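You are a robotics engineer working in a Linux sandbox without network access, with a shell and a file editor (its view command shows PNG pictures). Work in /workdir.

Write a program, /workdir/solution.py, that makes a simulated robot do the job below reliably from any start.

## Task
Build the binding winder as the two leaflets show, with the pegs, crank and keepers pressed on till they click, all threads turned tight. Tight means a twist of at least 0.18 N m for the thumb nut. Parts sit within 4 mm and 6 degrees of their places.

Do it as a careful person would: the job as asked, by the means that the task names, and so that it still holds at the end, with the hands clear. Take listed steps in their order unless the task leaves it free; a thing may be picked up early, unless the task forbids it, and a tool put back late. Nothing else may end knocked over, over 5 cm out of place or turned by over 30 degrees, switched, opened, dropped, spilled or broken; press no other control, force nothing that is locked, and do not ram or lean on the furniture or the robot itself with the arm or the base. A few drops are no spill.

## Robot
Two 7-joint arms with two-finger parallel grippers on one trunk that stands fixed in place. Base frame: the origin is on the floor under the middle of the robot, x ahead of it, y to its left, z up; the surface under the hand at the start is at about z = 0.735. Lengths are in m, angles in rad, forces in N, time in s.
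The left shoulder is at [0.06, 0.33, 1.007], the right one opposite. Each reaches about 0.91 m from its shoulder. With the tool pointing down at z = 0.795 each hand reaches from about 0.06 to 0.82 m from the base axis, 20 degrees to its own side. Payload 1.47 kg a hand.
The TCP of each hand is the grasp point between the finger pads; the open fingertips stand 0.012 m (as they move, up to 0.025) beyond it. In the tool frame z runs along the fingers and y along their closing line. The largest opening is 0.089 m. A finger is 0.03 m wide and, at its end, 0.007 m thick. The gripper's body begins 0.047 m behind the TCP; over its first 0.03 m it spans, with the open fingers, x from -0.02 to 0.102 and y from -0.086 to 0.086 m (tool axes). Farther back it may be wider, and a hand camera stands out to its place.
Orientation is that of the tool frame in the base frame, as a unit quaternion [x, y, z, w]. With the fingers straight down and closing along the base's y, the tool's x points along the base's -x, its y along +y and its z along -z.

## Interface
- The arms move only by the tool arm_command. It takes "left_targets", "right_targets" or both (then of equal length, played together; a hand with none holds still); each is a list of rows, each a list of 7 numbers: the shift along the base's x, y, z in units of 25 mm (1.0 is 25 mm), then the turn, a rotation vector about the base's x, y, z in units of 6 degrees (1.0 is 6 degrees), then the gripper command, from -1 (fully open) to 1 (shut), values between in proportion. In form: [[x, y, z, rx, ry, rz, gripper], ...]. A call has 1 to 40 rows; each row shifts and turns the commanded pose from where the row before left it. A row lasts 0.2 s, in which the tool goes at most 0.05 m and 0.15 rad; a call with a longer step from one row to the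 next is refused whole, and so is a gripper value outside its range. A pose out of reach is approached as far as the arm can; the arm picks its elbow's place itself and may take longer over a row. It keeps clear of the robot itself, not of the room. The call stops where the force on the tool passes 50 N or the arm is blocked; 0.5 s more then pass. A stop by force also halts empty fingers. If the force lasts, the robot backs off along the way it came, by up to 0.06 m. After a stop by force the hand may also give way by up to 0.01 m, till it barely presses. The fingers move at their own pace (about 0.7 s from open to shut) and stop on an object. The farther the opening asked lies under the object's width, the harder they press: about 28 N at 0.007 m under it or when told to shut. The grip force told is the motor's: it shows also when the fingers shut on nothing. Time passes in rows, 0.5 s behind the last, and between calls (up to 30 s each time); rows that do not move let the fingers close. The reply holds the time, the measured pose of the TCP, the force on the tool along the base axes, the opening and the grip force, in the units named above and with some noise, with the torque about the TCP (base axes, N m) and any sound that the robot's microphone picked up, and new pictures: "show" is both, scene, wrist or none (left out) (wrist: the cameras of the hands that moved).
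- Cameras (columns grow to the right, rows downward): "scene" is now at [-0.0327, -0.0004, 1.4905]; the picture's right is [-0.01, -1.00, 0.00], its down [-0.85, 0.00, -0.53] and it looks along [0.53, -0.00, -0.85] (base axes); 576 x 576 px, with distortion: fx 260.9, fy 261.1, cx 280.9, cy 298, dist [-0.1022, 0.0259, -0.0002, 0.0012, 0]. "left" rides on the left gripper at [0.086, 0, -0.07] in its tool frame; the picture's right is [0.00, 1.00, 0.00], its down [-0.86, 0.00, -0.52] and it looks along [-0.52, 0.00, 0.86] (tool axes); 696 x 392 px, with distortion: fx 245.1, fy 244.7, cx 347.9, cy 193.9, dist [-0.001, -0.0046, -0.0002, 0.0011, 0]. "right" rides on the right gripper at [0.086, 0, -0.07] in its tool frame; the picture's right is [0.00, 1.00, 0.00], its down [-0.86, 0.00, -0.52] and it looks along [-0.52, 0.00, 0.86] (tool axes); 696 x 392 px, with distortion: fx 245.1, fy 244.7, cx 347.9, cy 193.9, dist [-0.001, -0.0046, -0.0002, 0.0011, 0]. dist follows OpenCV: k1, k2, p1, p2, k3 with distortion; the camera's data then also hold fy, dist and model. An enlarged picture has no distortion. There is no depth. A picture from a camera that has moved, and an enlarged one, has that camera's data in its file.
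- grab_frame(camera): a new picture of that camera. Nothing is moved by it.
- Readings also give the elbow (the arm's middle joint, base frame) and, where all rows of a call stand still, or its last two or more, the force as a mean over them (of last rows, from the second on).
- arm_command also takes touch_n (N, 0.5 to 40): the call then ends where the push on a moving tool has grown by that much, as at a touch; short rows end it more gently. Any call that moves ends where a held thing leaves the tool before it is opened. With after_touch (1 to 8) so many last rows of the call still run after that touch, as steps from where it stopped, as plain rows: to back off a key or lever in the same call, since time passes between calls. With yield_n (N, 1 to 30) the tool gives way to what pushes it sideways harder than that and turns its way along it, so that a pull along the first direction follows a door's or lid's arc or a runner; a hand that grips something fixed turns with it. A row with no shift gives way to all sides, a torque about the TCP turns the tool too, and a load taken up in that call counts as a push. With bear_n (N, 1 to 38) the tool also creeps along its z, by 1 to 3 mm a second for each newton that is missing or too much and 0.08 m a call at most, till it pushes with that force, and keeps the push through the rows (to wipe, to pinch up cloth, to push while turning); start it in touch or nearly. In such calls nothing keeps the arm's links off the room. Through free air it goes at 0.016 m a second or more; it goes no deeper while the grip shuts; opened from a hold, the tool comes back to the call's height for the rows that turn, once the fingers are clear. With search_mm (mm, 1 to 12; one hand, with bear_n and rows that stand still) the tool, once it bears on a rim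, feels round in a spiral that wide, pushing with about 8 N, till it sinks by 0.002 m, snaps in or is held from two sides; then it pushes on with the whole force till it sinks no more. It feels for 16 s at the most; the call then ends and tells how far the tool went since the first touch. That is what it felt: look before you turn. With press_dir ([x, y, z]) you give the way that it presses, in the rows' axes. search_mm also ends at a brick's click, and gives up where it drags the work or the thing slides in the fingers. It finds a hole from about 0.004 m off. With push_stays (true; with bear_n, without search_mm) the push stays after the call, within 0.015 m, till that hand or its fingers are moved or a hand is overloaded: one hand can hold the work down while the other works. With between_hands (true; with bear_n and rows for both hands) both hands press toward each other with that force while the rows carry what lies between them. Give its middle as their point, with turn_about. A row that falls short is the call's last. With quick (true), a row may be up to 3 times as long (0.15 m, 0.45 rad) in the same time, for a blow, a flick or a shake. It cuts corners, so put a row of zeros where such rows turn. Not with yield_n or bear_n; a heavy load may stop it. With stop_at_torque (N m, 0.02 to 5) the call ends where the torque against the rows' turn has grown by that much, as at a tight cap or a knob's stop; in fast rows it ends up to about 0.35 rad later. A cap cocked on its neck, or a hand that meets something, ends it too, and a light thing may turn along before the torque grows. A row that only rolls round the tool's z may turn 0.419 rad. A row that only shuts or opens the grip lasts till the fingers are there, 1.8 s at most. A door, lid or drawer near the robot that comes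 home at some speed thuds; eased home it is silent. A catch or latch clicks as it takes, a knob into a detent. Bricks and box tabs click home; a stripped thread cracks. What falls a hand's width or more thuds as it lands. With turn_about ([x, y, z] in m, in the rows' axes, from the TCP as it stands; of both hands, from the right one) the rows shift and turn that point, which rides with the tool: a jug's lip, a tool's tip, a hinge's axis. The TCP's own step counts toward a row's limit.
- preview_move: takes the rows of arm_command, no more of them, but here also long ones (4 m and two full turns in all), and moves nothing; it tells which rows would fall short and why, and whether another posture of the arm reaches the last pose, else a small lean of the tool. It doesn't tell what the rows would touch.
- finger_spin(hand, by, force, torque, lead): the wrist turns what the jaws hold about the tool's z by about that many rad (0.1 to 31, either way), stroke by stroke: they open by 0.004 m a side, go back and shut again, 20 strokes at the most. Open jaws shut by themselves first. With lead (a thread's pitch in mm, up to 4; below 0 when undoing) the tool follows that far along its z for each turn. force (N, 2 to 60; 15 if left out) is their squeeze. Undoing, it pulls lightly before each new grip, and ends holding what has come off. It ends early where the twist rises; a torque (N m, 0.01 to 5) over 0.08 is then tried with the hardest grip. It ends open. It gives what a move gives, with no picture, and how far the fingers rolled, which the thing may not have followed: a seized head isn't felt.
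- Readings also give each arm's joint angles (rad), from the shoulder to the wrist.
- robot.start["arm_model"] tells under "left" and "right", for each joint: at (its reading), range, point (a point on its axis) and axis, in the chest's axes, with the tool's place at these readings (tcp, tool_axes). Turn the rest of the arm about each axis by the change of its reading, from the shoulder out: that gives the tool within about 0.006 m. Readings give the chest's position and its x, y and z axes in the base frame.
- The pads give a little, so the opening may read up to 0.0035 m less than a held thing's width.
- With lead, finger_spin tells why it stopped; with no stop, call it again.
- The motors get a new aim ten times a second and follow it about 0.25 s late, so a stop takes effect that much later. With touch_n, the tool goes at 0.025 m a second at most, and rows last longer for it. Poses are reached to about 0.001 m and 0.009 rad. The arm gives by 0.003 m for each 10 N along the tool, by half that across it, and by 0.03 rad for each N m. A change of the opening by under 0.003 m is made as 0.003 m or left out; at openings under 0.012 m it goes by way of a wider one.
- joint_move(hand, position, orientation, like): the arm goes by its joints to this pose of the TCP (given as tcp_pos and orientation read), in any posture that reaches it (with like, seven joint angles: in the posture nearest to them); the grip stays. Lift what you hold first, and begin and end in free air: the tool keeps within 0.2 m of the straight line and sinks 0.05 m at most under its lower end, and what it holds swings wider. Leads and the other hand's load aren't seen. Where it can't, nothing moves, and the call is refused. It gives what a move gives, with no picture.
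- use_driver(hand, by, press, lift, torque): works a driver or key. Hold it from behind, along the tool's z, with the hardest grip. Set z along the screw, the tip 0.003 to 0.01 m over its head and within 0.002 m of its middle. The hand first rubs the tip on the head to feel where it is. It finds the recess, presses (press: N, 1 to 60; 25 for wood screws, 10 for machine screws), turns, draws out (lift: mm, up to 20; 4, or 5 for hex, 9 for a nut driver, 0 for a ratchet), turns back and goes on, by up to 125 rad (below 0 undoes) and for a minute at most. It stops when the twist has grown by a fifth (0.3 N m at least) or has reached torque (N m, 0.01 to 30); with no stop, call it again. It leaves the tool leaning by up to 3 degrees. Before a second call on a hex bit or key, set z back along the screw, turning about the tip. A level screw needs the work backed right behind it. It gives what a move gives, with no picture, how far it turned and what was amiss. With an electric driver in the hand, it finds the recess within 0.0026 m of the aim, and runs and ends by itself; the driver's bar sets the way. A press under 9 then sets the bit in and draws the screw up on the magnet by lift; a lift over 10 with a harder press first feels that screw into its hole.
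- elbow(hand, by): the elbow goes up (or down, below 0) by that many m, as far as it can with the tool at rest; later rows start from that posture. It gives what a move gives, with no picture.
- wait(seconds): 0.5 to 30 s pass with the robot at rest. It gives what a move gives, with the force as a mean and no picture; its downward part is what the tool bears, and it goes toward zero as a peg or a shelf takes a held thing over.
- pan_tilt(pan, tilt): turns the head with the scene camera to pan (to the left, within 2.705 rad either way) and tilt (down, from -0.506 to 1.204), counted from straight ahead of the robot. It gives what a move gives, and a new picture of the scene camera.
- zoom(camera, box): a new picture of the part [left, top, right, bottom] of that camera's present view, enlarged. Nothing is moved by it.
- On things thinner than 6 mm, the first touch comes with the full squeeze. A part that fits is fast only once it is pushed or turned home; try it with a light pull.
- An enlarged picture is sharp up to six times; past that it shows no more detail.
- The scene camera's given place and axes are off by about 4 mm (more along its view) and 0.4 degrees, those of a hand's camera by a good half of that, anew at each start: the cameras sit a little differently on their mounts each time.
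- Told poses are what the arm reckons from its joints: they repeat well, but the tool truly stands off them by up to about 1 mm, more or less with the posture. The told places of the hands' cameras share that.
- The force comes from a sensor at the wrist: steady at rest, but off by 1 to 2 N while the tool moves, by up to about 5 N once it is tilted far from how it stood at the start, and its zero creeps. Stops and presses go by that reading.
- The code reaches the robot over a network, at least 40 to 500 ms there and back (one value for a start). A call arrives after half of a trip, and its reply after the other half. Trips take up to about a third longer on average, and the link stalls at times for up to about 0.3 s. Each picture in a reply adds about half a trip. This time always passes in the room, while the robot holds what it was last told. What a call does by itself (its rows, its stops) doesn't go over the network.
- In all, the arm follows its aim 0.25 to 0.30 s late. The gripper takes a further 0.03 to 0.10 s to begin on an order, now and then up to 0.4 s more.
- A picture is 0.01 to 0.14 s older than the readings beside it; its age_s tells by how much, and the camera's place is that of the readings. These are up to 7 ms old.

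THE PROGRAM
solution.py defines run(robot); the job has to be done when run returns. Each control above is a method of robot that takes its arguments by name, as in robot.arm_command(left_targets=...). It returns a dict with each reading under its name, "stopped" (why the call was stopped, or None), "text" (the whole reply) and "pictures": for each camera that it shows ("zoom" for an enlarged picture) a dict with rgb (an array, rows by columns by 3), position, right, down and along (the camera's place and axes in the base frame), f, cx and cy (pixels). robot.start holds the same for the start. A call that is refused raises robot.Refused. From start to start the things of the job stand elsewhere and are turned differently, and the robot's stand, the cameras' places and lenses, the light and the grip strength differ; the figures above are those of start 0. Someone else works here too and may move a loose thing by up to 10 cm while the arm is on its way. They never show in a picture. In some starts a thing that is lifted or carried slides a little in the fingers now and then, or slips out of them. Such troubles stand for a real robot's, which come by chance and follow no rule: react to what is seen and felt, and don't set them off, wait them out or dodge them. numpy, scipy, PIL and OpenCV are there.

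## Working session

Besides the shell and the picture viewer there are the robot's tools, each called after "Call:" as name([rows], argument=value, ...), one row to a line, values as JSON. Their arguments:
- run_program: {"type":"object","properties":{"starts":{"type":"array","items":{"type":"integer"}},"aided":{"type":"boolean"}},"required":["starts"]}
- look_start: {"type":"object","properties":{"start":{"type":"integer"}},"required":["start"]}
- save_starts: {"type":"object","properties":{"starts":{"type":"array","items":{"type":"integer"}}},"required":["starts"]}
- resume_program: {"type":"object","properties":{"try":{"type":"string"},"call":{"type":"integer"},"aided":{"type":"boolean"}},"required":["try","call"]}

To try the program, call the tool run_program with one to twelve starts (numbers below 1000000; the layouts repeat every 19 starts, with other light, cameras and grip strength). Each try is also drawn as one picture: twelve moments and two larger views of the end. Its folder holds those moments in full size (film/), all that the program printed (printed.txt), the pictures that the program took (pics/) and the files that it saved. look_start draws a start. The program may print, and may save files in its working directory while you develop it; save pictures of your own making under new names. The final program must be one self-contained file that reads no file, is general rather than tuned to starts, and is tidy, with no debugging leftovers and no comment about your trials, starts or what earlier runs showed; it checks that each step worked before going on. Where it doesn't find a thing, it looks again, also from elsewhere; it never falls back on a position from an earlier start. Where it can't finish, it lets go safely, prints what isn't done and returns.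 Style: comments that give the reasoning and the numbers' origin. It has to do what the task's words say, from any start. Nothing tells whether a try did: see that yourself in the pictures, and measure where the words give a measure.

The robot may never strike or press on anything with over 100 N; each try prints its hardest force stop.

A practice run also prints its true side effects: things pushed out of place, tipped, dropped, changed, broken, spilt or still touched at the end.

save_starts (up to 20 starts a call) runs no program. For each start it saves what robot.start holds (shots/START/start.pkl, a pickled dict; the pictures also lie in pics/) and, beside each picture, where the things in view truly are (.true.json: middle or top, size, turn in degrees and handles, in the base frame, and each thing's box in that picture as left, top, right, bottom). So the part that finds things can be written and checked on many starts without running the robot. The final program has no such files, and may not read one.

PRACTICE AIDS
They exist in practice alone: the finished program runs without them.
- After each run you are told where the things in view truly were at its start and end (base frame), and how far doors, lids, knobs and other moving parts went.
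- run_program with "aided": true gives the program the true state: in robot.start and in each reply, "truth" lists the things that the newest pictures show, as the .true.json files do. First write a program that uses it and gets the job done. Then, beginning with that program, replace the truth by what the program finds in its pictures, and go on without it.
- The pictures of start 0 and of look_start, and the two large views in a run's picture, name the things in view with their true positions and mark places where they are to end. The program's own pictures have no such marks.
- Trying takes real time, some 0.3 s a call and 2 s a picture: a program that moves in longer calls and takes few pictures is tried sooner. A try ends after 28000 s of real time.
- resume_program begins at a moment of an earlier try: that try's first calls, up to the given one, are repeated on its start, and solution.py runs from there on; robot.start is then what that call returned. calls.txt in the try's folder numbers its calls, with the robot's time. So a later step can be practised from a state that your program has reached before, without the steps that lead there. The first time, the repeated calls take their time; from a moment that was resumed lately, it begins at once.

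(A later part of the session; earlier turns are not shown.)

```bash
cd /workdir && cat src/a_head.py && sed -n 170,413p src/g_arm.py
```

```text
"""Build the binding winder: load the reel, then fit pegs, uprights, reel and keepers to the base.

Every part has a small solid model.  Parts are found by colour in the head camera and measured by
laying the model's edges onto enlarged pictures of a hand camera.  Grips and arm postures are planned
against the same models.  A part that no hand can take straight to its place is set down on the way.

Lengths are in m and angles in rad; model dimensions are written in mm, as measured in pictures.
A pose is a 4 x 4 matrix.
"""
import contextlib
import functools
import itertools

import cv2
import numpy as np
from scipy.spatial import ConvexHull, cKDTree
from scipy.spatial.transform import Rotation

MM = 0.001
DEG = np.pi / 180
EX, EY, UP = np.eye(3)
HANDS = ("left", "right")
TABLE_Z = 0.735                 # given with the task
BOARD_Z = TABLE_Z + 9 * MM      # top of the grey project board


class Setback(Exception):
    """A step did not work; it is looked at afresh and tried again."""


class Refusal(Setback):
    """The robot would not carry out a call."""


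class GiveUp(Exception):
    """The job cannot be finished."""


# ---------------------------------------------------------------------------------------------
# Poses
# ---------------------------------------------------------------------------------------------

def norm(v):
    return float(np.linalg.norm(v))


def unit(v):
    return np.asarray(v, float) / max(norm(v), 1e-12)


def rot(vector):
    return cv2.Rodrigues(np.array(vector, float))[0]


def rotvec(R):
    return Rotation.from_matrix(R).as_rotvec()


def angle_between(a, b):
    return float(np.arccos(np.clip(unit(a) @ unit(b), -1, 1)))


def swing(a, b):
    """The least rotation that takes direction a to direction b."""
    axis = np.cross(a, b)
    if norm(axis) < 1e-9:
        axis = np.cross(a, EX if abs(unit(a)[0]) < 0.9 else EY)
    return rot(unit(axis) * angle_between(a, b))


def pose(R=None, p=(0, 0, 0)):
    T = np.eye(4)
    if R is not None:
        T[:3, :3] = R
    T[:3, 3] = p
    return T


def at_mm(x, y, z):
    return pose(p=np.array([x, y, z]) * MM)


def spin(angle):
    return pose(rot(UP * angle))


def inverse(T):
    return pose(T[:3, :3].T, -T[:3, :3].T @ T[:3, 3])


def carry(T, points):
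    return np.asarray(points) @ T[:3, :3].T + T[:3, 3]


def shifted(T, shift):
    return pose(T[:3, :3], T[:3, 3] + shift)


def turned(T, R, about):
    """Pose T after the rotation R about a point."""
    return pose(R @ T[:3, :3], R @ (T[:3, 3] - about) + about)


def is_close(T, other, shift, turn):
    way = inverse(T) @ other
    return norm(way[:3, 3]) < shift and norm(rotvec(way[:3, :3])) < turn


def yaw_of(T):
    return float(np.arctan2(T[1, 0], T[0, 0]))


def heading(angle):
    return np.array([np.cos(angle), np.sin(angle), 0.0])


def wrap(angle):
    return (angle + np.pi) % (2 * np.pi) - np.pi


def tool_pose(p, closing, along):
    """Tool pose from its closing line (y) and the direction of its fingers (z)."""
    z = unit(along)
    y = unit(closing - z * (closing @ z))
    return pose(np.c_[np.cross(y, z), y, z], p)


def tool_down(p, yaw):
    """Fingers straight down; at yaw 0 the camera is on the robot's side and looks ahead."""
    return tool_pose(p, heading(yaw + np.pi / 2), -UP)
        return min(limit, self.gaps(points).min()) if len(points) else limit


def bracket(outline, half_width, side=1):
    return Solid([(x, side * y, z) for x in (-half_width, half_width) for y, z in outline])


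GRIPPER_BODY = [
    Solid([(a * x, b * y, z) for a in (-1, 1) for b in (-1, 1)
           for x, y, z in ((20, 32, -47), (24, 51, -75), (37.5, 51, -110), (37.5, 45, -150))]),
    lathe([(39, -150), (53, -158), (53, -172), (39, -182)], sides=8),
    cuboid((-58, -30), (-22, 22), (-120, -82)),
    Solid([(x, y, z) for y in (-14, 14)
           for x, z in ((75, -78), (96, -66), (110, -87), (88, -101), (30, -132), (30, -115))])]


@functools.lru_cache(maxsize=None)
def gripper_mm(width):
    half, tip = width / 2, fingertip(width * MM) / MM
    knuckle = np.interp(width, (0, 30, 89), (53, 66, 86)), np.interp(width, (0, 30, 89), (-36, -44, -68))
    solids, margins = [], []
    for side in (-1, 1):
        solids += [bracket([(half, tip), (half + 6.8, tip), (half + 6.8, tip - 40), (half, tip - 40)], 15.5, side),
                   bracket([(half + 3, tip - 7), (half + 7, tip - 7), (half + 13, tip - 11), (half + 13, tip - 42),
                            (half + 3, tip - 42)], 9, side),
                   bracket([(half + 4, tip - 41), (half + 17, tip - 39), (half + 32, tip - 55), knuckle, (45, -95),
                            (15, -75)], 11, side)]
        margins += [0, 0, 1.5 * MM]
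    return Hull(solids + GRIPPER_BODY, margins + [3 * MM] * len(GRIPPER_BODY))


def gripper(width):
    """The gripper at this opening, in the tool's frame."""
    return gripper_mm(int(np.clip(round(width / MM), 0, 88)))


LIMBS = 4


def arm_pieces(hand, q, width, tool):
    """An arm's limbs and then its gripper as (solid, pose), for telling what they hide in a picture."""
    rays = np.array([unit(d) for d in itertools.product((-1, 0, 1), repeat=3) if any(d)])
    balls = [middle + rays * 1.15 * radius for middle, radius in zip(arm_balls(hand, q), BALL_RADII)]
    shoulder = SHOULDER[hand] + np.vstack([rays * 0.12, rays * 0.08 - 0.3 * UP])
    limbs = [shoulder] + [np.vstack(balls[a:b]) for a, b in ((0, 4), (3, 8), (7, 10))]
    return [(Solid(limb / MM), np.eye(4)) for limb in limbs] + [(solid, tool) for solid in gripper(width).solids]


# ---------------------------------------------------------------------------------------------
# Clearances
# ---------------------------------------------------------------------------------------------

# The table ends this far from the board's middle.  Beyond are a wall (right) and another table's things (left).
TABLE_END = 0.625
# The head camera places the board to within 3 mm, so fingers beside it keep clear of one that is larger by that.
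WIDE_BOARD = cuboid((-383, 383), (-173, 173), (0, 9))
BOARD_RIM = along_edges(WIDE_BOARD.edges[WIDE_BOARD.edges[:, [2, 5]].min(1) > 0], 3 * MM)[0]


class Room:
    """What one hand has to keep clear of: the things (but for those left out), the furniture and the other arm.

    The margins shrink with care, from 1 down to 0.  Tool poses from which the work has gone wrong are shunned.
    """

    def __init__(self, world, left_out, other_arm, extra=(), care=1.0, shunned=()):
        self.care, self.shunned = care, shunned
        placed = [(thing.shape, thing.T) for thing in world.things if thing not in left_out] + list(extra)
        self.clouds = [carry(T, shape.skin) for shape, T in placed]
        # Large flat pieces are tested against the gripper's corners too, which could slip between skin points.
        large = [(WIDE_BOARD, world.board)] + [
            (shape.solids[0], T) for shape, T in placed if len(shape.solids) == 1 and shape.radius > 0.1]
        self.large = [(solid, inverse(T)) for solid, T in large]
        self.leaflets = [(solid, inverse(T)) for solid, T in world.leaflets]
        self.board, self.across = world.board, inverse(world.board)[0]
        hand, q, width = other_arm
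        self.balls = np.vstack([COLUMNS, TRUNK, np.c_[arm_balls(hand, q), BALL_RADII]])
        edges = np.vstack([solid.edges for solid in gripper(width).solids])
        self.clouds.append(carry(tool_at(hand, q), along_edges(edges, 6 * MM)[0]))
        self.coarse = np.vstack([cloud[::12] for cloud in self.clouds])
        self.centres = np.array([(cloud.min(0) + cloud.max(0)) / 2 for cloud in self.clouds])
        self.sizes = np.array([np.linalg.norm(cloud - c, axis=1).max() for cloud, c in zip(self.clouds, self.centres)])

    def furniture_gap(self, points):
        """Distances to the wall, the next table's things and the leaflets (less up to 8 mm for their uncertainty)."""
        sideways = points @ self.across[:3] + self.across[3]
        gaps = [TABLE_END - sideways, np.maximum(TABLE_END + 0.035 + sideways, points[..., 2] - 1.02)]
        gaps += [solid.gap(carry(back, points)) - (12 * self.care - 4) * MM for solid, back in self.leaflets]
        return np.min(gaps, 0)

    def floor_gap(self, hull, T):
        corners = carry(T, hull.corners)
        gaps = np.min([corners[:, 2] - TABLE_Z] + [solid.gap(carry(back, corners)) for solid, back in self.large], 0)
        gap = (gaps - hull.corner_margins).min()
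        # Slanting fingers that reach down beside the board may meet its rim between their corners.
        return hull.gap(carry(inverse(T) @ self.board, BOARD_RIM), gap) if corners[:, 2].min() < BOARD_Z else gap

    def things_gap(self, hull, T, limit):
        """The hull's distance from everything but the floor, up to the limit."""
        back = inverse(T)
        gap = min(limit, (self.furniture_gap(carry(T, hull.corners)) - hull.corner_margins).min(),
                  (hull.gaps(carry(back, self.balls[:, :3])) - self.balls[:, 3]).min())
        for k in np.nonzero(hull.gaps(carry(back, self.centres)) < self.sizes + limit)[0]:
            gap = min(gap, hull.gap(carry(back, self.clouds[k]), limit))
        return gap

    def way_gap(self, way):
        """The least gap over (hull, pose) pairs, up to 10 mm; 0 if it is too small to go by."""
        (hull, T), least, limit = way[0], (0.3 + 1.7 * self.care) * MM, 10 * MM
        if hull.gap(carry(inverse(T), self.coarse), least) < least:
            return 0
        for hull, T in way:
            limit = self.things_gap(hull, T, limit)
            if limit < least:
                return 0
        return limit

    def arm_gap(self, hand, q):
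        """The least distance of the arm's links from anything; q may hold many postures."""
        balls = arm_balls(hand, q)
        to_room = np.minimum(self.furniture_gap(balls), balls[..., 2] - BOARD_Z) - BALL_RADII
        to_robot = np.linalg.norm(balls[..., None, :] - self.balls[:, :3], axis=-1)
        to_robot -= self.balls[:, 3] + BALL_RADII[:, None]
        # The shoulder stays where it is, and up to the elbow the arm stands on its column.
        to_robot[..., :5, :len(COLUMNS)] = 1
        gap = np.minimum(to_room, to_robot.min(-1))[..., 1:].min(-1)
        # Folded up, the arm brings its wrist and gripper close to its own upper arm.
        hand_end = np.concatenate([balls[..., 7:, :], 3 * balls[..., 9:, :] - 2 * balls[..., 8:9, :]], -2)
        to_itself = np.linalg.norm(hand_end[..., None, :] - balls[..., None, :4, :], axis=-1) - 0.135
        gap = np.minimum(gap, to_itself.min((-1, -2)))
        if np.ndim(q) == 1:
            distances = np.linalg.norm(self.coarse - balls[4:, None], axis=-1).min(1)
            gap = min(gap, (distances - BALL_RADII[4:]).min())
        return gap

    def hides(self, T, point):
        """Whether something stands between the camera of a tool at T and the point."""
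        line = carry(T, CAMERA_MOUNT[:3, 3]) - point
        along = np.clip((self.coarse - point) @ line / (line @ line), 0.03 / norm(line), 1)
        return np.linalg.norm(self.coarse - point - along[:, None] * line, axis=1).min() < 9 * MM

    def posture(self, hand, path, near=None):
        """The best posture at the path's first pose from which the arm can rise and can go on, and its cost."""
        Q = postures(hand, path[0])
        Q = Q[self.arm_gap(hand, Q) > 0.01] if len(Q) else Q
        if not len(Q):
            return None
        costs = strain(hand, Q) + (0 if near is None else 0.05 * ((Q - near) ** 2).sum(1))
        ill_fated = sum(name == hand and is_close(T, path[0], 0.08, 40 * DEG) for name, T in self.shunned)
        for _ in range(4):
            k = costs.argmin()
            if costs[k] > 6:
                break
            q, worst = Q[k], 0
            for T in [shifted(path[0], 0.08 * self.care * UP), *path]:
                q = follow(hand, Q[k] if T is path[0] else q, T)
                if q is None or self.arm_gap(hand, q) < 0.004:
                    break
                worst = max(worst, strain(hand, q))
            else:
                return Q[k], (costs[k] + worst) / 2 + 1.7 * ill_fated
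            costs = np.where(np.abs(Q - Q[k]).max(1) < 0.35, np.inf, costs)
        return None

    def stance(self, hand, candidates, width, stand_off):
        """Of (cost, tool pose) pairs, the best that the empty hand gets to along its fingers, with a posture added."""
        hull, best = gripper(width), None
        for cost, T in sorted(candidates, key=lambda c: c[0]):
            if best and cost > best[0]:
                break
            way = [shifted(T, -T[:3, 2] * stand_off * share) for share in (0, 0.3, 0.6, 1)]
            gap = self.floor_gap(hull, T) > MM and self.way_gap([(hull, P) for P in way])
            posture = gap and self.posture(hand, [way[-1], T])
            if posture and (best is None or cost + 4 * MM / gap + 0.6 * posture[1] < best[0]):
                best = cost + 4 * MM / gap + 0.6 * posture[1], T, posture[0]
        return best


# ---------------------------------------------------------------------------------------------
# Routes through free air.  joint_move turns all joints evenly from one posture to the next.
# ---------------------------------------------------------------------------------------------

def between(a, b):
    return a + np.linspace(0, 1, 3 + int(np.abs(b - a).sum() / 0.07))[:, None] * (b - a)


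def short_legs(hand, a, b):
    """Stops on the way from a to b, so that no leg bows out or sinks by as much as joint_move forbids."""
    tcp = links(hand, between(a, b))[3]
    bow = np.linalg.norm(tcp - np.linspace(tcp[0], tcp[-1], len(tcp)), axis=1).max()
    if bow < 0.13 and tcp[:, 2].min() > min(tcp[0, 2], tcp[-1, 2]) - 0.03 and np.abs(b - a).max() < 2.9:
        return [b]
    return short_legs(hand, a, (a + b) / 2) + short_legs(hand, (a + b) / 2, b)


def find_route(room, hand, start, goal, hull, chance, clearance=25 * MM, detour=False):
    """Postures that lead from start to goal, the hull that far clear of all once it is away from the ends; or None."""
    def gap(q):
        T = tool_at(hand, q)
        return min(room.floor_gap(hull, T), room.things_gap(hull, T, 0.03), room.arm_gap(hand, q) + 0.012)

    def corners(q):
        return carry(tool_at(hand, q), hull.corners[::6])

    ends = [(corners(q), gap(q) - 1.5 * MM) for q in (start, goal)]

    def wanted(q):
        return min(clearance, *(least + 0.15 * np.linalg.norm(corners(q) - end, axis=1).max() for end, least in ends))

    @functools.lru_cache(maxsize=None)
    def clear(a, b):
        steps = between(np.array(a), np.array(b))
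        return all(gap(q) > wanted(q) for first in (2, 0, 1, 3) for q in steps[first::4])

    def is_open(stops):
        return all(clear(tuple(a), tuple(b)) for a, b in zip(stops, stops[1:]))

    def ways_out(q):
        T = tool_at(hand, q)
        inward = unit((SHOULDER[hand] - T[:3, 3]) * (1, 1, 0))
        shifts = (0.07 * UP, 0.16 * UP, 0.1 * UP + 0.08 * inward, 0.06 * UP - 0.08 * T[:3, 2], -0.06 * T[:3, 2])
        return [[q]] + [[q, out] for out in (follow(hand, q, shifted(T, shift)) for shift in shifts) if out is not None]

    def routes():
        """The plain routes first, and then those from two trees of ways that grow toward each other by chance."""
        trees = [[way for way in ways_out(q) if is_open(way)] for q in (start, goal)]
        for via in [] if detour else [[], [(start + goal) / 4 + PARKED[hand] / 2], [PARKED[hand]]]:
            for out, back in sorted(itertools.product(*trees), key=lambda ways: len(ways[0]) + len(ways[1])):
                yield out + via + back[::-1]
        for _ in range(400):
            q = start + (goal - start) * chance.random()
            q = q + (PARKED[hand] - q) * chance.random() ** 2 + chance.normal(0, 0.3, 7)
            q = np.clip(q, JOINT_LOW + 0.2, JOINT_HIGH - 0.2)
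            if gap(q) < clearance + 5 * MM:
                continue
            nearest = [sorted(tree, key=lambda way: norm(way[-1] - q) + 0.3 * len(way))[:4] for tree in trees]
            out, back = (next((way + [q] for way in ways if is_open([way[-1], q])), None) for ways in nearest)
            if out and back:
                yield out + back[-2::-1]
            elif out or back:
                trees[out is None].append(out or back)

    stops = next(filter(is_open, routes()), None)
    return stops and [stop for a, b in zip(stops, stops[1:]) for stop in short_legs(hand, a, b)]
```

```bash
cd /workdir && cat src/k_hands.py
```

```text
# ---------------------------------------------------------------------------------------------
# Handling
# ---------------------------------------------------------------------------------------------

PRESSED = {"peg": 63, "crank": 17, "keeper": 20}    # parts that click home, and the height (mm) of their tops
SLACK = dict.fromkeys(PRESSED, 5 * MM)              # how far they stand out until then
FINGERTIP_LEANS = [(a / 8, a * DEG) for a in (10, 20, 30, 40)]      # (cost, lean) of a hand that presses on something
DRAG = 24 * MM                  # a part that rolls goes half as far, and so stays under the 31 mm wide fingertips


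class Handler(Lookout):
    """Takes parts, and puts them down or on."""

    def __init__(self, robot):
        super().__init__(robot)
        self.held_width = 0
        self.missed_grips = 0       # in a row

    def check_load(self, hand):
        if abs(hand.width - self.held_width) > 4 * MM:
            raise Setback(f"the {hand.load.kind} has slipped")

    def held_grip(self, hand):
        return Grips(hand.load.kind, [(inverse(hand.load.offset), self.held_width, 0, 0)], proven=True)

    def plan(self, things, seat):
        """The best next transfer of any of these things: (thing, reach to take, reach to leave) or None."""
        for care in (1, 0.4, 0):
            plans = []
            for thing in things:
                rooms = {name: self.room(hand, thing, care=care, parked=True) for name, hand in self.hands.items()}
                plan = plan_transfer(self.world, thing, seat, rooms)
                if plan:
                    plans.append((plan[0] + FAIR_COST * (plan[2].seat is None), thing, *plan[1:]))
            if plans:
                return min(plans, key=lambda plan: plan[0])[1:]
        return None

    def dislodge(self, thing):
        """Draw a part that cannot be gripped where it lies a little way toward the open, under the shut fingertips."""
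        self.world.doubts.append((thing.kind, thing.middle))
        self.missed_grips = 0
        if thing.carrier:
            raise Setback(f"no hand gets at the {thing.kind}")
        pieces = self.world.pieces(thing) + self.world.leaflets + [(WIDE_BOARD, self.world.board)]
        around = [Solid(carry(T, solid.corners) / MM) for solid, T in pieces
                  if carry(T, solid.corners)[:, 2].max() > thing.corners[:, 2].min() + 4 * MM]
        obstacles = Hull(around, [0] * len(around))

        def openness(way):
            skin = carry(shifted(thing.T, DRAG * heading(way * DEG)), thing.shape.skin)
            return obstacles.gap(skin, 0.03) - 0.2 * norm(skin.mean(0)[:2] - HANDY_PLACE)

        def top():
            skin = carry(thing.T, thing.shape.skin)
            under_tips = np.linalg.norm((skin - thing.middle)[:, :2], axis=1) < 16 * MM
            return np.r_[thing.middle[:2], skin[under_tips, 2].max()]

        way, planned = max(range(0, 360, 15), key=openness), top()
        hand, T, q = self.stance_over(planned + 7 * MM * UP, fingertip(0), FINGERTIP_LEANS, 0, 0.06, (way, way + 180))
        hand.set_opening(0)
        self.go_to(hand, q)
        hand.command([hand.row()])
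        self.find_again(hand, thing)
        if norm(top() - planned) < 0.01:
            hand.settle(shifted(T, top() - planned))
            hand.move(shifted(hand.T, -12 * MM * UP), 1.5 * MM, touch_n=3)
            rows = [hand.row()] * 2 + [hand.row(heading(way * DEG) * DRAG / 12)] * 12
            hand.command(rows, bear_n=4, press_dir=[0, 0, -1])
            hand.go(shifted(hand.T, 0.06 * UP), 6 * MM, rest=1)
            self.find_again(hand, thing)

    def take(self, thing, reach):
        """Pick a thing up.  False if it turns out to lie so that the planned grip will not do."""
        hand = self.hands[reach.hand]
        self.go_to(hand, reach.q)
        hand.command([hand.row(opening=reach.opening)] * 2)
        planned = thing.T
        if thing.carrier:
            self.measure_stand(self.views_of(hand, thing), thing)
        else:
            self.find_again(hand, thing)
        grip = Grips(thing.kind, [(reach.grip, reach.width, 0, 0)], proven=True)
        site = Site(self.room(hand, thing, care=reach.care / 2), hand.name, grip, thing.T, True, reach.seat, hand.q)
        reach = distance(thing.kind, thing.T, planned) < 0.02 and site.best(0)
        if not reach or not hand.is_near(reach.path[0]):
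            self.shunned += [self.last_stance] * int(distance(thing.kind, thing.T, planned) < 0.02)
            return False
        _, T, lifted = reach.path
        hand.asked = reach.opening
        self.missed_grips += 1
        hand.go(reach.path[0])
        hand.settle(shifted(T, -0.045 * T[:3, 2]))
        hand.move(shifted(T, -4 * MM * T[:3, 2]), 5 * MM, touch_n=6)
        if norm((hand.T - T)[:3, 3]) > 7 * MM:
            raise Setback(f"the fingers met something short of the {thing.kind}")
        hand.move(T, 1.5 * MM, touch_n=4)
        hand.set_opening(0)
        # The pads give, so a held part reads up to 3.5 mm less than its width.
        if not -4 * MM < hand.width - reach.width < 2.5 * MM:
            raise Setback(f"the fingers did not close on the {thing.kind} as meant")
        thing.put(reach.part, hand)
        hand.load, self.held_width, self.missed_grips = thing, hand.width, 0
        hand.go(shifted(hand.T, (lifted - T)[:3, 3]), 12 * MM)
        self.check_load(hand)
        return True

    def release(self, hand, reach):
        """Open, and leave along the fingers."""
        thing, hand.load = hand.load, None
        thing.put(thing.T, seat=reach.seat)
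        hand.command([hand.row(opening=reach.opening)] * 2)
        hand.go(shifted(hand.T, -0.02 * hand.T[:3, 2]), 7 * MM)
        hand.go(shifted(hand.T, (0.02 - STAND_OFF) * hand.T[:3, 2]), rest=1)

    def reach_for(self, hand, T, seat=None, near=False):
        """How the hand brings what it holds to a pose, in the grip that it now has."""
        for care in (0.6, 0):
            room = self.room(hand, care=care, parked=True)
            reach = Site(room, hand.name, self.held_grip(hand), T, False, seat, hand.q if near else None).best(0)
            if reach and (not near or hand.is_near(reach.path[0])):
                return reach
        return None

    def set_down(self, hand, T=None):
        """Lay what the hand holds on the board: at T, or else wherever that goes best."""
        thing = hand.load
        reach = T is not None and self.reach_for(hand, T)
        for places in stopovers(self.world, thing, 6), last_resorts(self.world, thing):
            reaches = filter(None, (self.reach_for(hand, place) for place in places))
            reach = reach or min(reaches, key=lambda r: r.cost, default=None)
        if not reach:
            raise Setback(f"there is no place to put the {thing.kind} down")
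        self.go_to(hand, reach.q)
        hand.command([hand.row()])
        self.check_load(hand)
        with contextlib.suppress(Setback):
            self.measure_load([self.view_load(hand)], hand)
        reach = self.reach_for(hand, shifted(reach.part, -reach.short * UP), near=True) or reach
        hand.go(reach.path[0])
        hand.go(shifted(reach.path[1], 0.015 * UP), 15 * MM)
        hand.move(shifted(reach.path[1], -(2 * MM + reach.short) * UP), 1.5 * MM, touch_n=3)
        self.release(hand, reach)
        thing.T = self.world.settled(thing.kind, levelled(thing.kind, thing.T)[0])

    def viewpoint(self, hand, seat, reach, side):
        """A tool pose over the seat and to one side, from which the camera sees it past the gripper and the part."""
        hover, room, hull = reach.path[0], self.room(hand, care=0.6), hand.hull()
        outward = unit((carry(hover, CAMERA_MOUNT[:3, 3]) - reach.part[:3, 3]) * (1, 1, 0))
        entry, carrier, lens = seat.T[:3, 3] + seat.axis * seat.travel, seat.carrier, self.rig.lenses[hand.name]

        def merit(T):
            q = follow(hand.name, hand.q, T)
            if q is None or room.arm_gap(hand.name, q) < 4 * MM or room.things_gap(hull, T, 0.01) < 8 * MM:
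                return -1
            view = View(hand.name, lens["rgb"], T @ CAMERA_MOUNT, lens["f"], (lens["cx"], lens["cy"]))
            view.screens = [(solid, T) for solid in hull.solids if solid is not GRIPPER_BODY[-1]]
            shown = visible_edges(view, carrier.shape, carrier.T, self.world.pieces(carrier, hand.load))[0]
            return (1 / (((shown - entry) ** 2).sum(1) + 0.015 ** 2)).sum()

        # Short of a clear gain the camera keeps close, where it sees best.
        poses = [(1 - 4 * (out + 0.025) - 5 * (aside - 0.035),
                  shifted(hover, 0.02 * UP + out * outward + side * aside * np.cross(UP, outward)))
                 for out in (-0.025, 0, 0.025, 0.05) for aside in (0.035, 0.055)]
        gain, T = max(((weight * merit(T), T) for weight, T in poses), key=lambda rated: rated[0])
        return T if gain > 0 else shifted(hover, side * 0.01 * np.cross(UP, outward))

    def sight(self, hand, seat, reach):
        """Measure the held part and its seat in the same pictures, from two places."""
        entry = seat.T[:3, 3] + seat.axis * seat.travel
        stand, load = [], []
        for T in [self.viewpoint(hand, seat, reach, side) for side in (-1, 1)]:
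            hand.go(T, rest=1)
            self.check_load(hand)
            stand += self.views_of(hand, seat.carrier) + [self.rig.look(hand.name, entry[None], 0.03)]
            load.append(self.view_load(hand))
        self.measure_load(load, hand)
        self.measure_stand(stand, seat.carrier)

    def lower(self, hand, home, axis, travel):
        """Go down to home, slowly where the part enters and where it comes to rest.  Returns the way left to go."""
        left = (hand.T - home)[:3, 3] @ axis
        # A first touch is often just a chamfer nudging the part over, so a firmer one follows while it goes on.
        for touch in (4, 7, 7, 7):
            steps, before = [], left
            while left > -3 * MM:
                steps.append(1.2 * MM if left < 8 * MM or travel - 4 * MM < left < travel + 8 * MM else 5 * MM)
                left -= steps[-1]
            hand.command([hand.row(-axis * step) for step in steps[:40]] + [hand.row()] * (not steps), touch_n=touch)
            left = (hand.T - home)[:3, 3] @ axis
            if left < 1.2 * MM or (touch > 4 and before - left < 1.2 * MM):
                break
        return left

    def feel_in(self, hand, home, seat, travel):
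        """Lower the part onto its seat, feeling for the way in if it stops on the rim.  Returns the way left to go."""
        axis, entered = seat.axis, max(travel - 6 * MM, 3 * MM)
        if seat.carrier.kind.startswith("axle"):
            # The loose axle would only follow a part that rubs on it, so the part is lifted between tries.
            for miss in [np.zeros(3)] + [1.8 * MM * heading(way * DEG) for way in (0, 180, 60, 240, 120, 300)]:
                hand.settle(shifted(home, miss + axis * (travel + 5 * MM)))
                left = self.lower(hand, shifted(home, miss), axis, travel)
                if left < entered:
                    break
                hand.go(shifted(hand.T, axis * 7 * MM), 4 * MM)
            return left
        hand.settle(shifted(home, axis * (travel + 5 * MM)))
        left = self.lower(hand, home, axis, travel)
        if left > entered:
            hand.bear(10, -axis, 2, search_mm=4)
            left = (hand.T - home)[:3, 3] @ axis
            if 1.2 * MM < left < travel - 2 * MM:
                left = self.lower(hand, home, axis, travel)
        return left

    def insert(self, hand, seat, reach):
        """Put the held part on its seat and let go.  True if the hand then sees it there."""
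        thing = hand.load
        self.go_to(hand, reach.q)
        self.sight(hand, seat, reach)
        reach = self.reach_for(hand, seat.T, seat, near=True)
        if not reach:
            raise Setback(f"the {thing.kind} cannot be put on as it is held")
        home, travel = reach.path[1], seat.travel - reach.short
        hand.go(reach.path[0])
        left = self.feel_in(hand, home, seat, travel)
        self.check_load(hand)
        # A part has to be well on before it is let go, the crank most of all, as it overhangs.
        if left > np.clip(travel - (6 if thing.kind == "crank" else 3) * MM, 3 * MM, 12 * MM):
            hand.go(shifted(hand.T, seat.axis * (travel + 0.02 - (hand.T - home)[:3, 3] @ seat.axis)), 8 * MM)
            raise Setback(f"the {thing.kind} stuck {left / MM:.0f} mm short of its place")
        self.release(hand, reach)
        return self.measure_standing([self.view_of(hand, thing)], thing, SLACK.get(thing.kind, 0))

    def advance(self, seat, new_grip):
        """Do the next thing toward getting a part onto the seat.  Returns the part once it is seen to be there."""
        thing = next((thing for thing in self.world.things if thing.seat is seat), None)
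        if thing:
            if self.inspect(thing, SLACK.get(thing.kind, 0)):
                return thing
            thing.put(thing.T)
            raise Setback(f"the {thing.kind} is not in its place")
        hand = next((hand for hand in self.hands.values() if hand.load), None)
        if hand is None:
            things = [thing for thing in self.world.all(seat.kind) if thing.carrier is None or thing.kind == "reel"]
            if not things:
                # A part that is nowhere else to be seen may be on its seat after all.
                self.world.things.append(Thing(seat.kind, seat.T))
                return self.world.things[-1].put(seat.T, seat=seat)
            plan = self.plan(things, seat)
            if not plan:
                return self.dislodge(things[self.rig.chance.integers(len(things))])
            thing, take, leave = plan
            if self.missed_grips > 2:
                return self.dislodge(thing)
            hand = self.hands[take.hand]
            if not self.take(thing, take):
                return None
            if not leave.seat:
                return self.set_down(hand, leave.part)
        elif new_grip:
            return self.set_down(hand)
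        thing, reach = hand.load, self.reach_for(hand, seat.T, seat)
        if not reach:
            return self.set_down(hand)
        return thing if self.insert(hand, seat, reach) else None

    def bring(self, seat):
        """Get a part of the seat's kind onto the seat, by way of stopovers if need be."""
        setbacks = 0
        for _ in range(24):
            try:
                # A grip that has failed twice is given up for a new one.
                thing = self.advance(seat, new_grip=setbacks % 3 == 2)
                if thing:
                    return thing
            except Setback as setback:
                setbacks += 1
                if setbacks > 11:
                    break
                self.recover(setback, seat)
        raise GiveUp(f"the {seat.kind} could not be put in its place")

    def note_loss(self, hand, seat):
        """See whether the fingers have shut on nothing.  A part lost over its seat may well have dropped into it."""
        hand.command([hand.row()] * 3)
        if hand.width < 4 * MM:
            thing, hand.load = hand.load, None
            over_seat = seat and norm((thing.T - seat.T)[:2, 3]) < 0.015
            thing.put(seat.T if over_seat else thing.T, seat=seat if over_seat else None)

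    def back_off(self, seat=None):
        """Bring both hands up from the work; an empty one opens and leaves along its fingers."""
        for hand in self.hands.values():
            if hand.load:
                self.note_loss(hand, seat)
            if hand.load:
                self.held_width = hand.width
                hand.move(shifted(hand.T, 0.04 * UP), 10 * MM)
            elif hand.T[2, 3] < 0.95:
                if hand.asked < hand.width - 3 * MM:
                    hand.set_opening(min(hand.width + 10 * MM, FULL_OPENING))
                hand.move(shifted(hand.T, -0.06 * hand.T[:3, 2]), 10 * MM)

    def recover(self, setback, seat=None):
        """Get clear and look at everything anew.  The next attempt comes from another side, unless much worse."""
        print(f"Trying again: {setback}")
        self.shunned.append(self.last_stance)
        for _ in range(3):
            with contextlib.suppress(Setback):
                self.back_off(seat)
                return self.take_stock()
        raise GiveUp("the arms cannot get clear of the work")

    def press(self, thing):
        """Push a part home with the shut fingertips.  True once it has clicked."""
        def top():
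            # A keeper can only sit over the middle of its upright, which is measured much better than the black keeper.
            point = carry(thing.T, UP * PRESSED[thing.kind] * MM)
            return np.r_[thing.seat.T[:2, 3], point[2]] if thing.kind == "keeper" else point

        planned = top()
        hand, T, q = self.stance_over(planned + 7 * MM * UP, fingertip(0), FINGERTIP_LEANS, 0, 0.05)
        hand.set_opening(0)
        self.go_to(hand, q)
        hand.command([hand.row()])
        self.measure_stand(self.views_of(hand, thing), thing, SLACK[thing.kind])
        hand.settle(shifted(T, top() - planned))
        zero, clicks = hand.reading("force"), self.rig.clicks
        hand.move(shifted(hand.T, -16 * MM * UP), 1.5 * MM, touch_n=3)
        # A peg leans in its hole, and the axle under the crank in its own; the fingertips draw them upright.
        foot = {"peg": thing, "crank": thing.carrier}.get(thing.kind)
        lean = (top() - foot.seat.T[:3, 3]) * (1, 1, 0) if foot else np.zeros(3)
        touching = shifted(hand.T, -lean)
        hand.move(shifted(touching, -UP * MM), 2 * MM, rest=2)
        # Ten steps reach 40 N, over the 35 N that the stiffest fit takes; then the push sways to free a cocked part.
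        for step in range(24):
            if self.rig.clicks == clicks and not (step and self.rig.readings["stopped"]):
                hand.push(-UP, touching[:3, 3] + heading(step) * 2 * MM * (step > 11), zero, 40)
        if self.rig.clicks == clicks:
            hand.let_up(touching, zero)
            hand.shove(-UP, 38)
        hand.let_up(shifted(hand.T, MM * UP), zero)
        hand.go(shifted(hand.T, -0.05 * hand.T[:3, 2]), 12 * MM, rest=1)
        clicked = self.rig.clicks > clicks
        self.measure_standing([self.view_of(hand, thing)], thing, SLACK[thing.kind])
        return clicked
```

```bash
cd /workdir && cat src/l_job.py; cat tp.py
```

```text
# ---------------------------------------------------------------------------------------------
# The thumb nut.  The axle turns freely in the block, so one hand brakes it while the other screws.
# ---------------------------------------------------------------------------------------------

STROKE = 300 * DEG              # as much as the last joint gives, in whole flats of the twelve-sided nut
SINK = 1.25 * MM                # what the nut goes down in a stroke; the thread's pitch is 1.5 mm
NUT_OPENING = 44 * MM
NUT_GRIP = 87 * MM              # the fingertips' height on the axle; from there the pads cover all of the nut's way
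TIGHT = 0.28                    # N m: the 0.18 asked for, and half as much again for the sensor and for friction
# The space that the screwing hand sweeps with fingers, knuckles and camera, from its TCP upward.
SWEPT = Shape([lathe(profile, sides=16) for profile in (
    [(33, -25), (38, 16)], [(42, 14), (56, 30), (74, 50), (74, 66)], [(98, 64), (112, 86), (60, 180)])], spacing=6 * MM)


class Screwing:
    """Two hands at the reel: the worker holds the nut from above, the brake hovers 4 mm over the lower disc."""

    def __init__(self, worker, braking):
        self.worker, self.brake, self.braking = worker, worker.other, braking
        self.middle, self.zero = worker.T[:3, 3], self.brake.reading("force")
        self.spare_steps = 2

    def twist(self):
        return float(self.worker.reading("torque")[2])

    def brake_on(self, force):
        for _ in range(20):
            felt = self.brake.push(-UP, self.braking[:3, 3], self.zero, force + 1)
            if (self.braking - self.brake.T)[2, 3] > 10.5 * MM:
                # The fingertips have gone down past the rim: the push on the disc makes the block creep away.
                self.brake_off()
                if not self.spare_steps:
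                    break
                self.spare_steps -= 1
                self.braking = shifted(self.braking, 4 * MM * unit(self.braking[:3, 2] * (1, 1, 0)))
                self.brake.move(self.braking, 2 * MM, rest=1, touch_n=5)
            elif felt > force - 1:
                return
        raise Setback("the braking fingers do not find the disc")

    def brake_off(self):
        self.brake.let_up(self.braking, self.zero)

    def new_grip(self):
        """The brake is lifted first, or it would tip the axle.  The barely open fingers keep the nut between them."""
        self.brake_off()
        worker = self.worker
        back = (JOINT_SIGN[worker.name][6] * worker.q[6] + 2.7) // (30 * DEG) * 30 * DEG
        worker.command([worker.row(opening=38 * MM)] * 2 + [worker.row(self.middle - worker.T[:3, 3])]
                       + worker.roll_rows(-back - 1e-3) + [worker.row(), worker.row(opening=0)])
        if not 0.027 < worker.width < 0.033:
            raise Setback("the fingers have lost the nut")

    def stroke(self):
        """Turn the nut on; True if it met resistance.  It runs at 0.025 N m, and a brake of 6 N holds about 0.15."""
        worker, slack = self.worker, self.twist()
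        self.brake_on(6)
        stopped = worker.command([worker.row(-UP * SINK)] + worker.roll_rows(STROKE) + [worker.row()],
                                 stop_at_torque=0.1)["stopped"]
        return bool(stopped) or self.twist() - slack > 0.08

    def tighten(self):
        """Turn in small steps until the twist is enough.  The brake holds the axle with 0.023 N m for each newton."""
        worker, slack = self.worker, self.twist()
        for force in (15, 22):
            self.brake_on(force)
            for _ in range(7):
                worker.command(worker.roll_rows(0.1) + [worker.row()] * 2)
                if self.twist() - slack > TIGHT:
                    return True
            if self.twist() - slack < 0.1:
                break
        return False

    def run(self):
        # From the thread's start to the seat it is a little over seven strokes.
        for _ in range(14):
            resisted = self.stroke()
            self.new_grip()
            if resisted:
                if self.tighten():
                    return self.brake_off()
                self.new_grip()
        raise Setback("the nut does not come tight")


class Builder(Handler):

    def nut_stances(self, axle, nut):
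        """Which hand screws and which brakes, with the tool pose and the first posture of each."""
        foot, plans = axle.seat.T[:3, 3], []
        # The brake is the edge of the shut fingertips, laid on the lower disc's rim beside the roll.
        brakes = []
        for way, slope, flip in itertools.product(np.arange(24) * 15 * DEG, (27, 30), (1, -1)):
            along = heading(way) * np.cos(slope * DEG) - UP * np.sin(slope * DEG)
            across = heading(way) * np.sin(slope * DEG) + UP * np.cos(slope * DEG)
            edge = foot + (37 + 4) * MM * UP - 38 * MM * heading(way)
            tcp = edge + 6.8 * MM * across - fingertip(0) * along
            brakes.append((slope / 60, tool_pose(tcp, across * flip, along)))
        grip = foot + UP * (NUT_GRIP + fingertip(30 * MM))
        rolls = [(0, tool_down(grip, yaw * DEG)) for yaw in range(0, 360, 30)]
        for worker in self.hands.values():
            screw = self.room(worker, axle, nut, parked=True).stance(worker.name, rolls, NUT_OPENING, 0.07)
            if not screw:
                continue
            q = np.r_[screw[2][:6], -2.7 * JOINT_SIGN[worker.name][6]]
            low = follow(worker.name, q, shifted(tool_at(worker.name, q), -0.08 * UP))
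            if low is None:
                continue
            swept = [(SWEPT, pose(p=grip - 2 * MM * UP))]
            room = Room(self.world, [], (worker.name, low, NUT_OPENING), swept, 0.5, self.shunned)
            brake = room.stance(worker.other.name, brakes, 0, 0.06)
            if brake:
                plans.append((screw[0] + brake[0], worker, q, brake[1], brake[2]))
        if not plans:
            raise Setback("the hands cannot both get at the reel")
        return min(plans, key=lambda plan: plan[0])[1:]

    def grip_nut(self, worker, q, axle, nut):
        """Grip the nut from above and set the axle upright with it."""
        self.go_to(worker, q)
        worker.command([worker.row(opening=NUT_OPENING)] * 2)
        self.measure_stand(self.views_of(worker, nut), nut, (THREAD_START - SEATS["nut"]) * MM)
        foot = axle.seat.T[:3, 3]
        upright = tool_down(foot + UP * (NUT_GRIP + fingertip(30 * MM)), yaw_of(worker.T) + np.pi)
        leaning = turned(upright, swing(UP, nut.middle - foot), foot)
        worker.settle(shifted(leaning, -0.035 * leaning[:3, 2]))
        worker.move(leaning, 4 * MM, touch_n=6)
        worker.set_opening(0)
        if not 0.027 < worker.width < 0.033 or norm((worker.T - leaning)[:3, 3]) > 4 * MM:
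            raise Setback("the fingers did not close on the nut")
        worker.move(upright, 2 * MM, rest=1)
        axle.T = nearest_twin(axle.kind, axle.seat.T, axle.T)

    def screw_nut(self, axle, nut):
        worker, q, braking, brake_q = self.nut_stances(axle, nut)
        brake, planned = worker.other, axle.seat.T[:3, 3]
        self.grip_nut(worker, q, axle, nut)
        braking = shifted(braking, axle.seat.T[:3, 3] - planned)
        brake.set_opening(0)
        self.last_stance = brake.name, tool_at(brake.name, brake_q)
        brake.travel(brake_q, self.room(brake))
        brake.settle(shifted(braking, -0.025 * braking[:3, 2]))
        brake.move(braking, 3 * MM, rest=2, touch_n=5)
        if norm((brake.T - braking)[:3, 3]) > 3 * MM:
            raise Setback("the braking fingers met something")
        Screwing(worker, braking).run()
        worker.command([worker.row(opening=NUT_OPENING)] * 2)
        worker.go(shifted(worker.T, 0.08 * UP))
        brake.go(shifted(brake.T, -0.06 * braking[:3, 2]))
        nut.offset = nearest_twin("nut", nut.seat.offset, nut.offset)
        self.measure_stand(self.views_of(worker, nut), nut, 3 * MM)
        if (nut.middle - carry(nut.seat.T, nut.shape.centre))[2] > 4 * MM:
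            raise Setback("the nut has stuck above its seat")

    # -----------------------------------------------------------------------------------------
    # The job
    # -----------------------------------------------------------------------------------------

    def persist(self, step, *arguments):
        for _ in range(4):
            try:
                return step(*arguments)
            except Setback as setback:
                reason = setback
                self.recover(setback)
        raise GiveUp(reason)

    def click_home(self, seat):
        """Put a part on its seat and press it until it clicks.  One that has come off meanwhile is put on anew."""
        clicks = self.rig.clicks
        for _ in range(5):
            thing = self.bring(seat)
            try:
                if self.rig.clicks > clicks or self.press(thing):
                    return thing
            except Setback as setback:
                self.recover(setback)
        raise GiveUp(f"the {seat.kind} does not click")

    @property
    def axle(self):
        return next(thing for thing in self.world.things if thing.kind.startswith("axle"))

    def axle_seat(self, kind, height, drop):
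        return Seat(kind, self.axle, at_mm(0, 0, height), AXLE_LENGTH - height, drop)

    def base_seat(self, kind, offset, travel, drop=0):
        return Seat(kind, self.world.all("base")[0], offset, travel, drop)

    def merge(self, thing):
        """From here on the thing is a part of the reel."""
        axle, kind = self.axle, "reel" if thing.kind == "crank" else "axle+" + thing.kind
        axle.T = axle.T @ spin(yaw_of(thing.offset))
        self.stock = [other for other in self.stock if other not in (axle.kind, thing.kind)] + [kind]
        axle.kind = kind
        self.world.things.remove(thing)

    def stand_axle(self):
        self.bring(Seat("axle", self.world.all("block")[0], at_mm(0, 0, 4), 22))

    def slide_on(self, kind, drop):
        self.merge(self.bring(self.axle_seat(kind, SEATS[kind], drop)))

    def start_nut(self):
        nut = self.bring(self.axle_seat("nut", THREAD_START, 3))
        nut.seat = self.axle_seat("nut", SEATS["nut"], 0)

    def tighten_nut(self):
        nut = self.world.all("nut")[0]
        self.persist(self.screw_nut, self.axle, nut)
        self.merge(nut)

    def fit_crank(self):
        self.merge(self.click_home(self.axle_seat("crank", SEATS["crank"], 6)))

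    # Holes and mortises are 16 mm deep in the 22 mm base.
    def fit_peg(self, x):
        self.click_home(self.base_seat("peg", at_mm(x, -52, 6), 16, 6))

    def fit_upright(self, x):
        self.bring(self.base_seat("upright", at_mm(x, 25, 6), 16, 3))

    def lay_reel(self):
        """The reel lies on the floors of the forks, its hubs between them and its crank hanging down on the right."""
        self.bring(self.base_seat("reel", pose(np.c_[-UP, EY, EX], np.array([-60, 25, 82]) * MM), 32))

    def fit_keeper(self, number):
        self.click_home(Seat("keeper", self.world.all("upright")[number], at_mm(0, 0, 83), 9, 2))

    def put_down(self):
        """Lay down what a hand still holds, and take both hands away."""
        for hand in self.hands.values():
            for action in [self.set_down] * 2 * bool(hand.load) + [self.park] * 2:
                try:
                    if hand.load or action == self.park:
                        action(hand)
                except Setback:
                    with contextlib.suppress(Setback):
                        self.back_off()


# The steps in the leaflets' order.
JOB = [("find the parts", Builder.set_up),
       ("stand the axle in the rest block", Builder.stand_axle),
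       ("slide the roll on", Builder.slide_on, "roll", 12),
       ("slide the disc on", Builder.slide_on, "disc", 6),
       ("put the thumb nut on", Builder.start_nut),
       ("turn the thumb nut tight", Builder.tighten_nut),
       ("press the crank on", Builder.fit_crank),
       ("press the left peg in", Builder.fit_peg, -22),
       ("press the right peg in", Builder.fit_peg, 22),
       ("set the left upright in", Builder.fit_upright, -45),
       ("set the right upright in", Builder.fit_upright, 45),
       ("lay the reel into the forks", Builder.lay_reel),
       ("press the first keeper on", Builder.fit_keeper, 0),
       ("press the second keeper on", Builder.fit_keeper, 1)]


def run(robot):
    builder = Builder(robot)
    for number, (_, step, *arguments) in enumerate(JOB):
        try:
            builder.shunned = []
            step(builder, *arguments)
        except Exception as reason:     # whatever the cause, the hands are still to let go and get clear
            print(f"Stopped: {reason}. Not done: {', '.join(name for name, *_ in JOB[number:])}.")
            break
    else:
        print("The binding winder is built.")
    builder.put_down()
from dv import *
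# offline dry run of the planner, routes included:  tp.py [-v] layouts
verbose='-v' in sys.argv
sel=[int(a) for a in sys.argv[1:] if a.isdigit()] or LAYOUTS
class R:
    class Refused(Exception): pass
for l in sel:
    R.start=pickle.load(open(f'shots/{l}/start.pkl','rb'));b=Builder(R);W=b.world=world_of(l);b.all_found=True;line=[];t00=time.time()
    for h in HANDS: b.rig.readings[h+'_joint angles']=PARKED[h]
    base,block=W.all('base')[0],W.all('block')[0]
    def routed(h,a,c,hull,*out): return '' if find_route(b.room(b.hands[h],*out),h,a,c,hull,b.rig.chance) else '!r' if find_route(b.room(b.hands[h],*out),h,a,c,hull,b.rig.chance,.016) else '!R'
    def go(things,seat):
        legs=[]
        for k in range(4):
            t0=time.time()
            try: thing,take,leave=b.plan(things,seat)
            except Setback: legs.append('FAIL');thing=things[0];break
            h=take.hand;bare=gripper(take.width);held=thing.shape.moved(inverse(take.grip))[0];up=follow(h,take.q,take.path[2])
            r=routed(h,PARKED[h],take.q,gripper(.06))+routed(h,take.q if up is None else up,leave.q,Hull(bare.solids+held,bare.margins+[0]*len(held)),thing)
            legs.append(f"{h[0]}{take.cost+leave.cost:.1f}"+r+('' if take.care==1 else f'c{take.care}')+(f"[{time.time()-t0:.0f}s]" if time.time()-t0>15 else ""))
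            if verbose: print(thing.kind,describe(take),'->',describe(leave),'seat' if leave.seat else 'stop',f'{time.time()-t0:.1f}s')
            if leave.seat: break
            thing.put(leave.part);things=[thing]
        thing.put(shifted(leave.part,-seat.axis*leave.short) if 'FAIL' not in legs and leave.seat else seat.T,seat=seat)
        line.append(thing.kind[:2]+':'+'>'.join(legs));return thing
    def loose(k): return [t for t in W.all(k) if t.carrier is None]
    def press(t):
        try: b.stance_over(carry(t.T,UP*PRESSED[t.kind]*MM)+7*MM*UP,fingertip(0),[(a/8,a*DEG) for a in (10,20)],0,.05)
        except Setback: line.append('NOPRESS')
    go(loose('axle'),Seat('axle',block,at_mm(0,0,4),22))
    for kind,drop in(('roll',12),('disc',6)): b.merge(go(loose(kind),b.axle_seat(kind,SEATS[kind],drop)))
    nut=go(loose('nut'),b.axle_seat('nut',THREAD_START,3))
    try: line.append('screw:'+b.nut_stances(b.axle,nut)[0].name[0])
    except Setback: line.append('NOSCREW')
    b.merge(nut);t=go(loose('crank'),b.axle_seat('crank',SEATS['crank'],6));press(t);b.merge(t)
    for x in(-22,22): press(go(loose('peg'),b.base_seat('peg',at_mm(x,-52,6),16,6)))
    for x in(-45,45): go(loose('upright'),b.base_seat('upright',at_mm(x,25,6),16,3))
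    go(W.all("reel"),b.base_seat('reel',pose(np.c_[-UP,EY,EX],np.array([-60,25,82])*MM),32))
    for u in W.all('upright'): press(go(loose('keeper'),Seat('keeper',u,at_mm(0,0,83),9,2)))
    print(l,*line,f'{time.time()-t00:.0f}s',flush=True)
```

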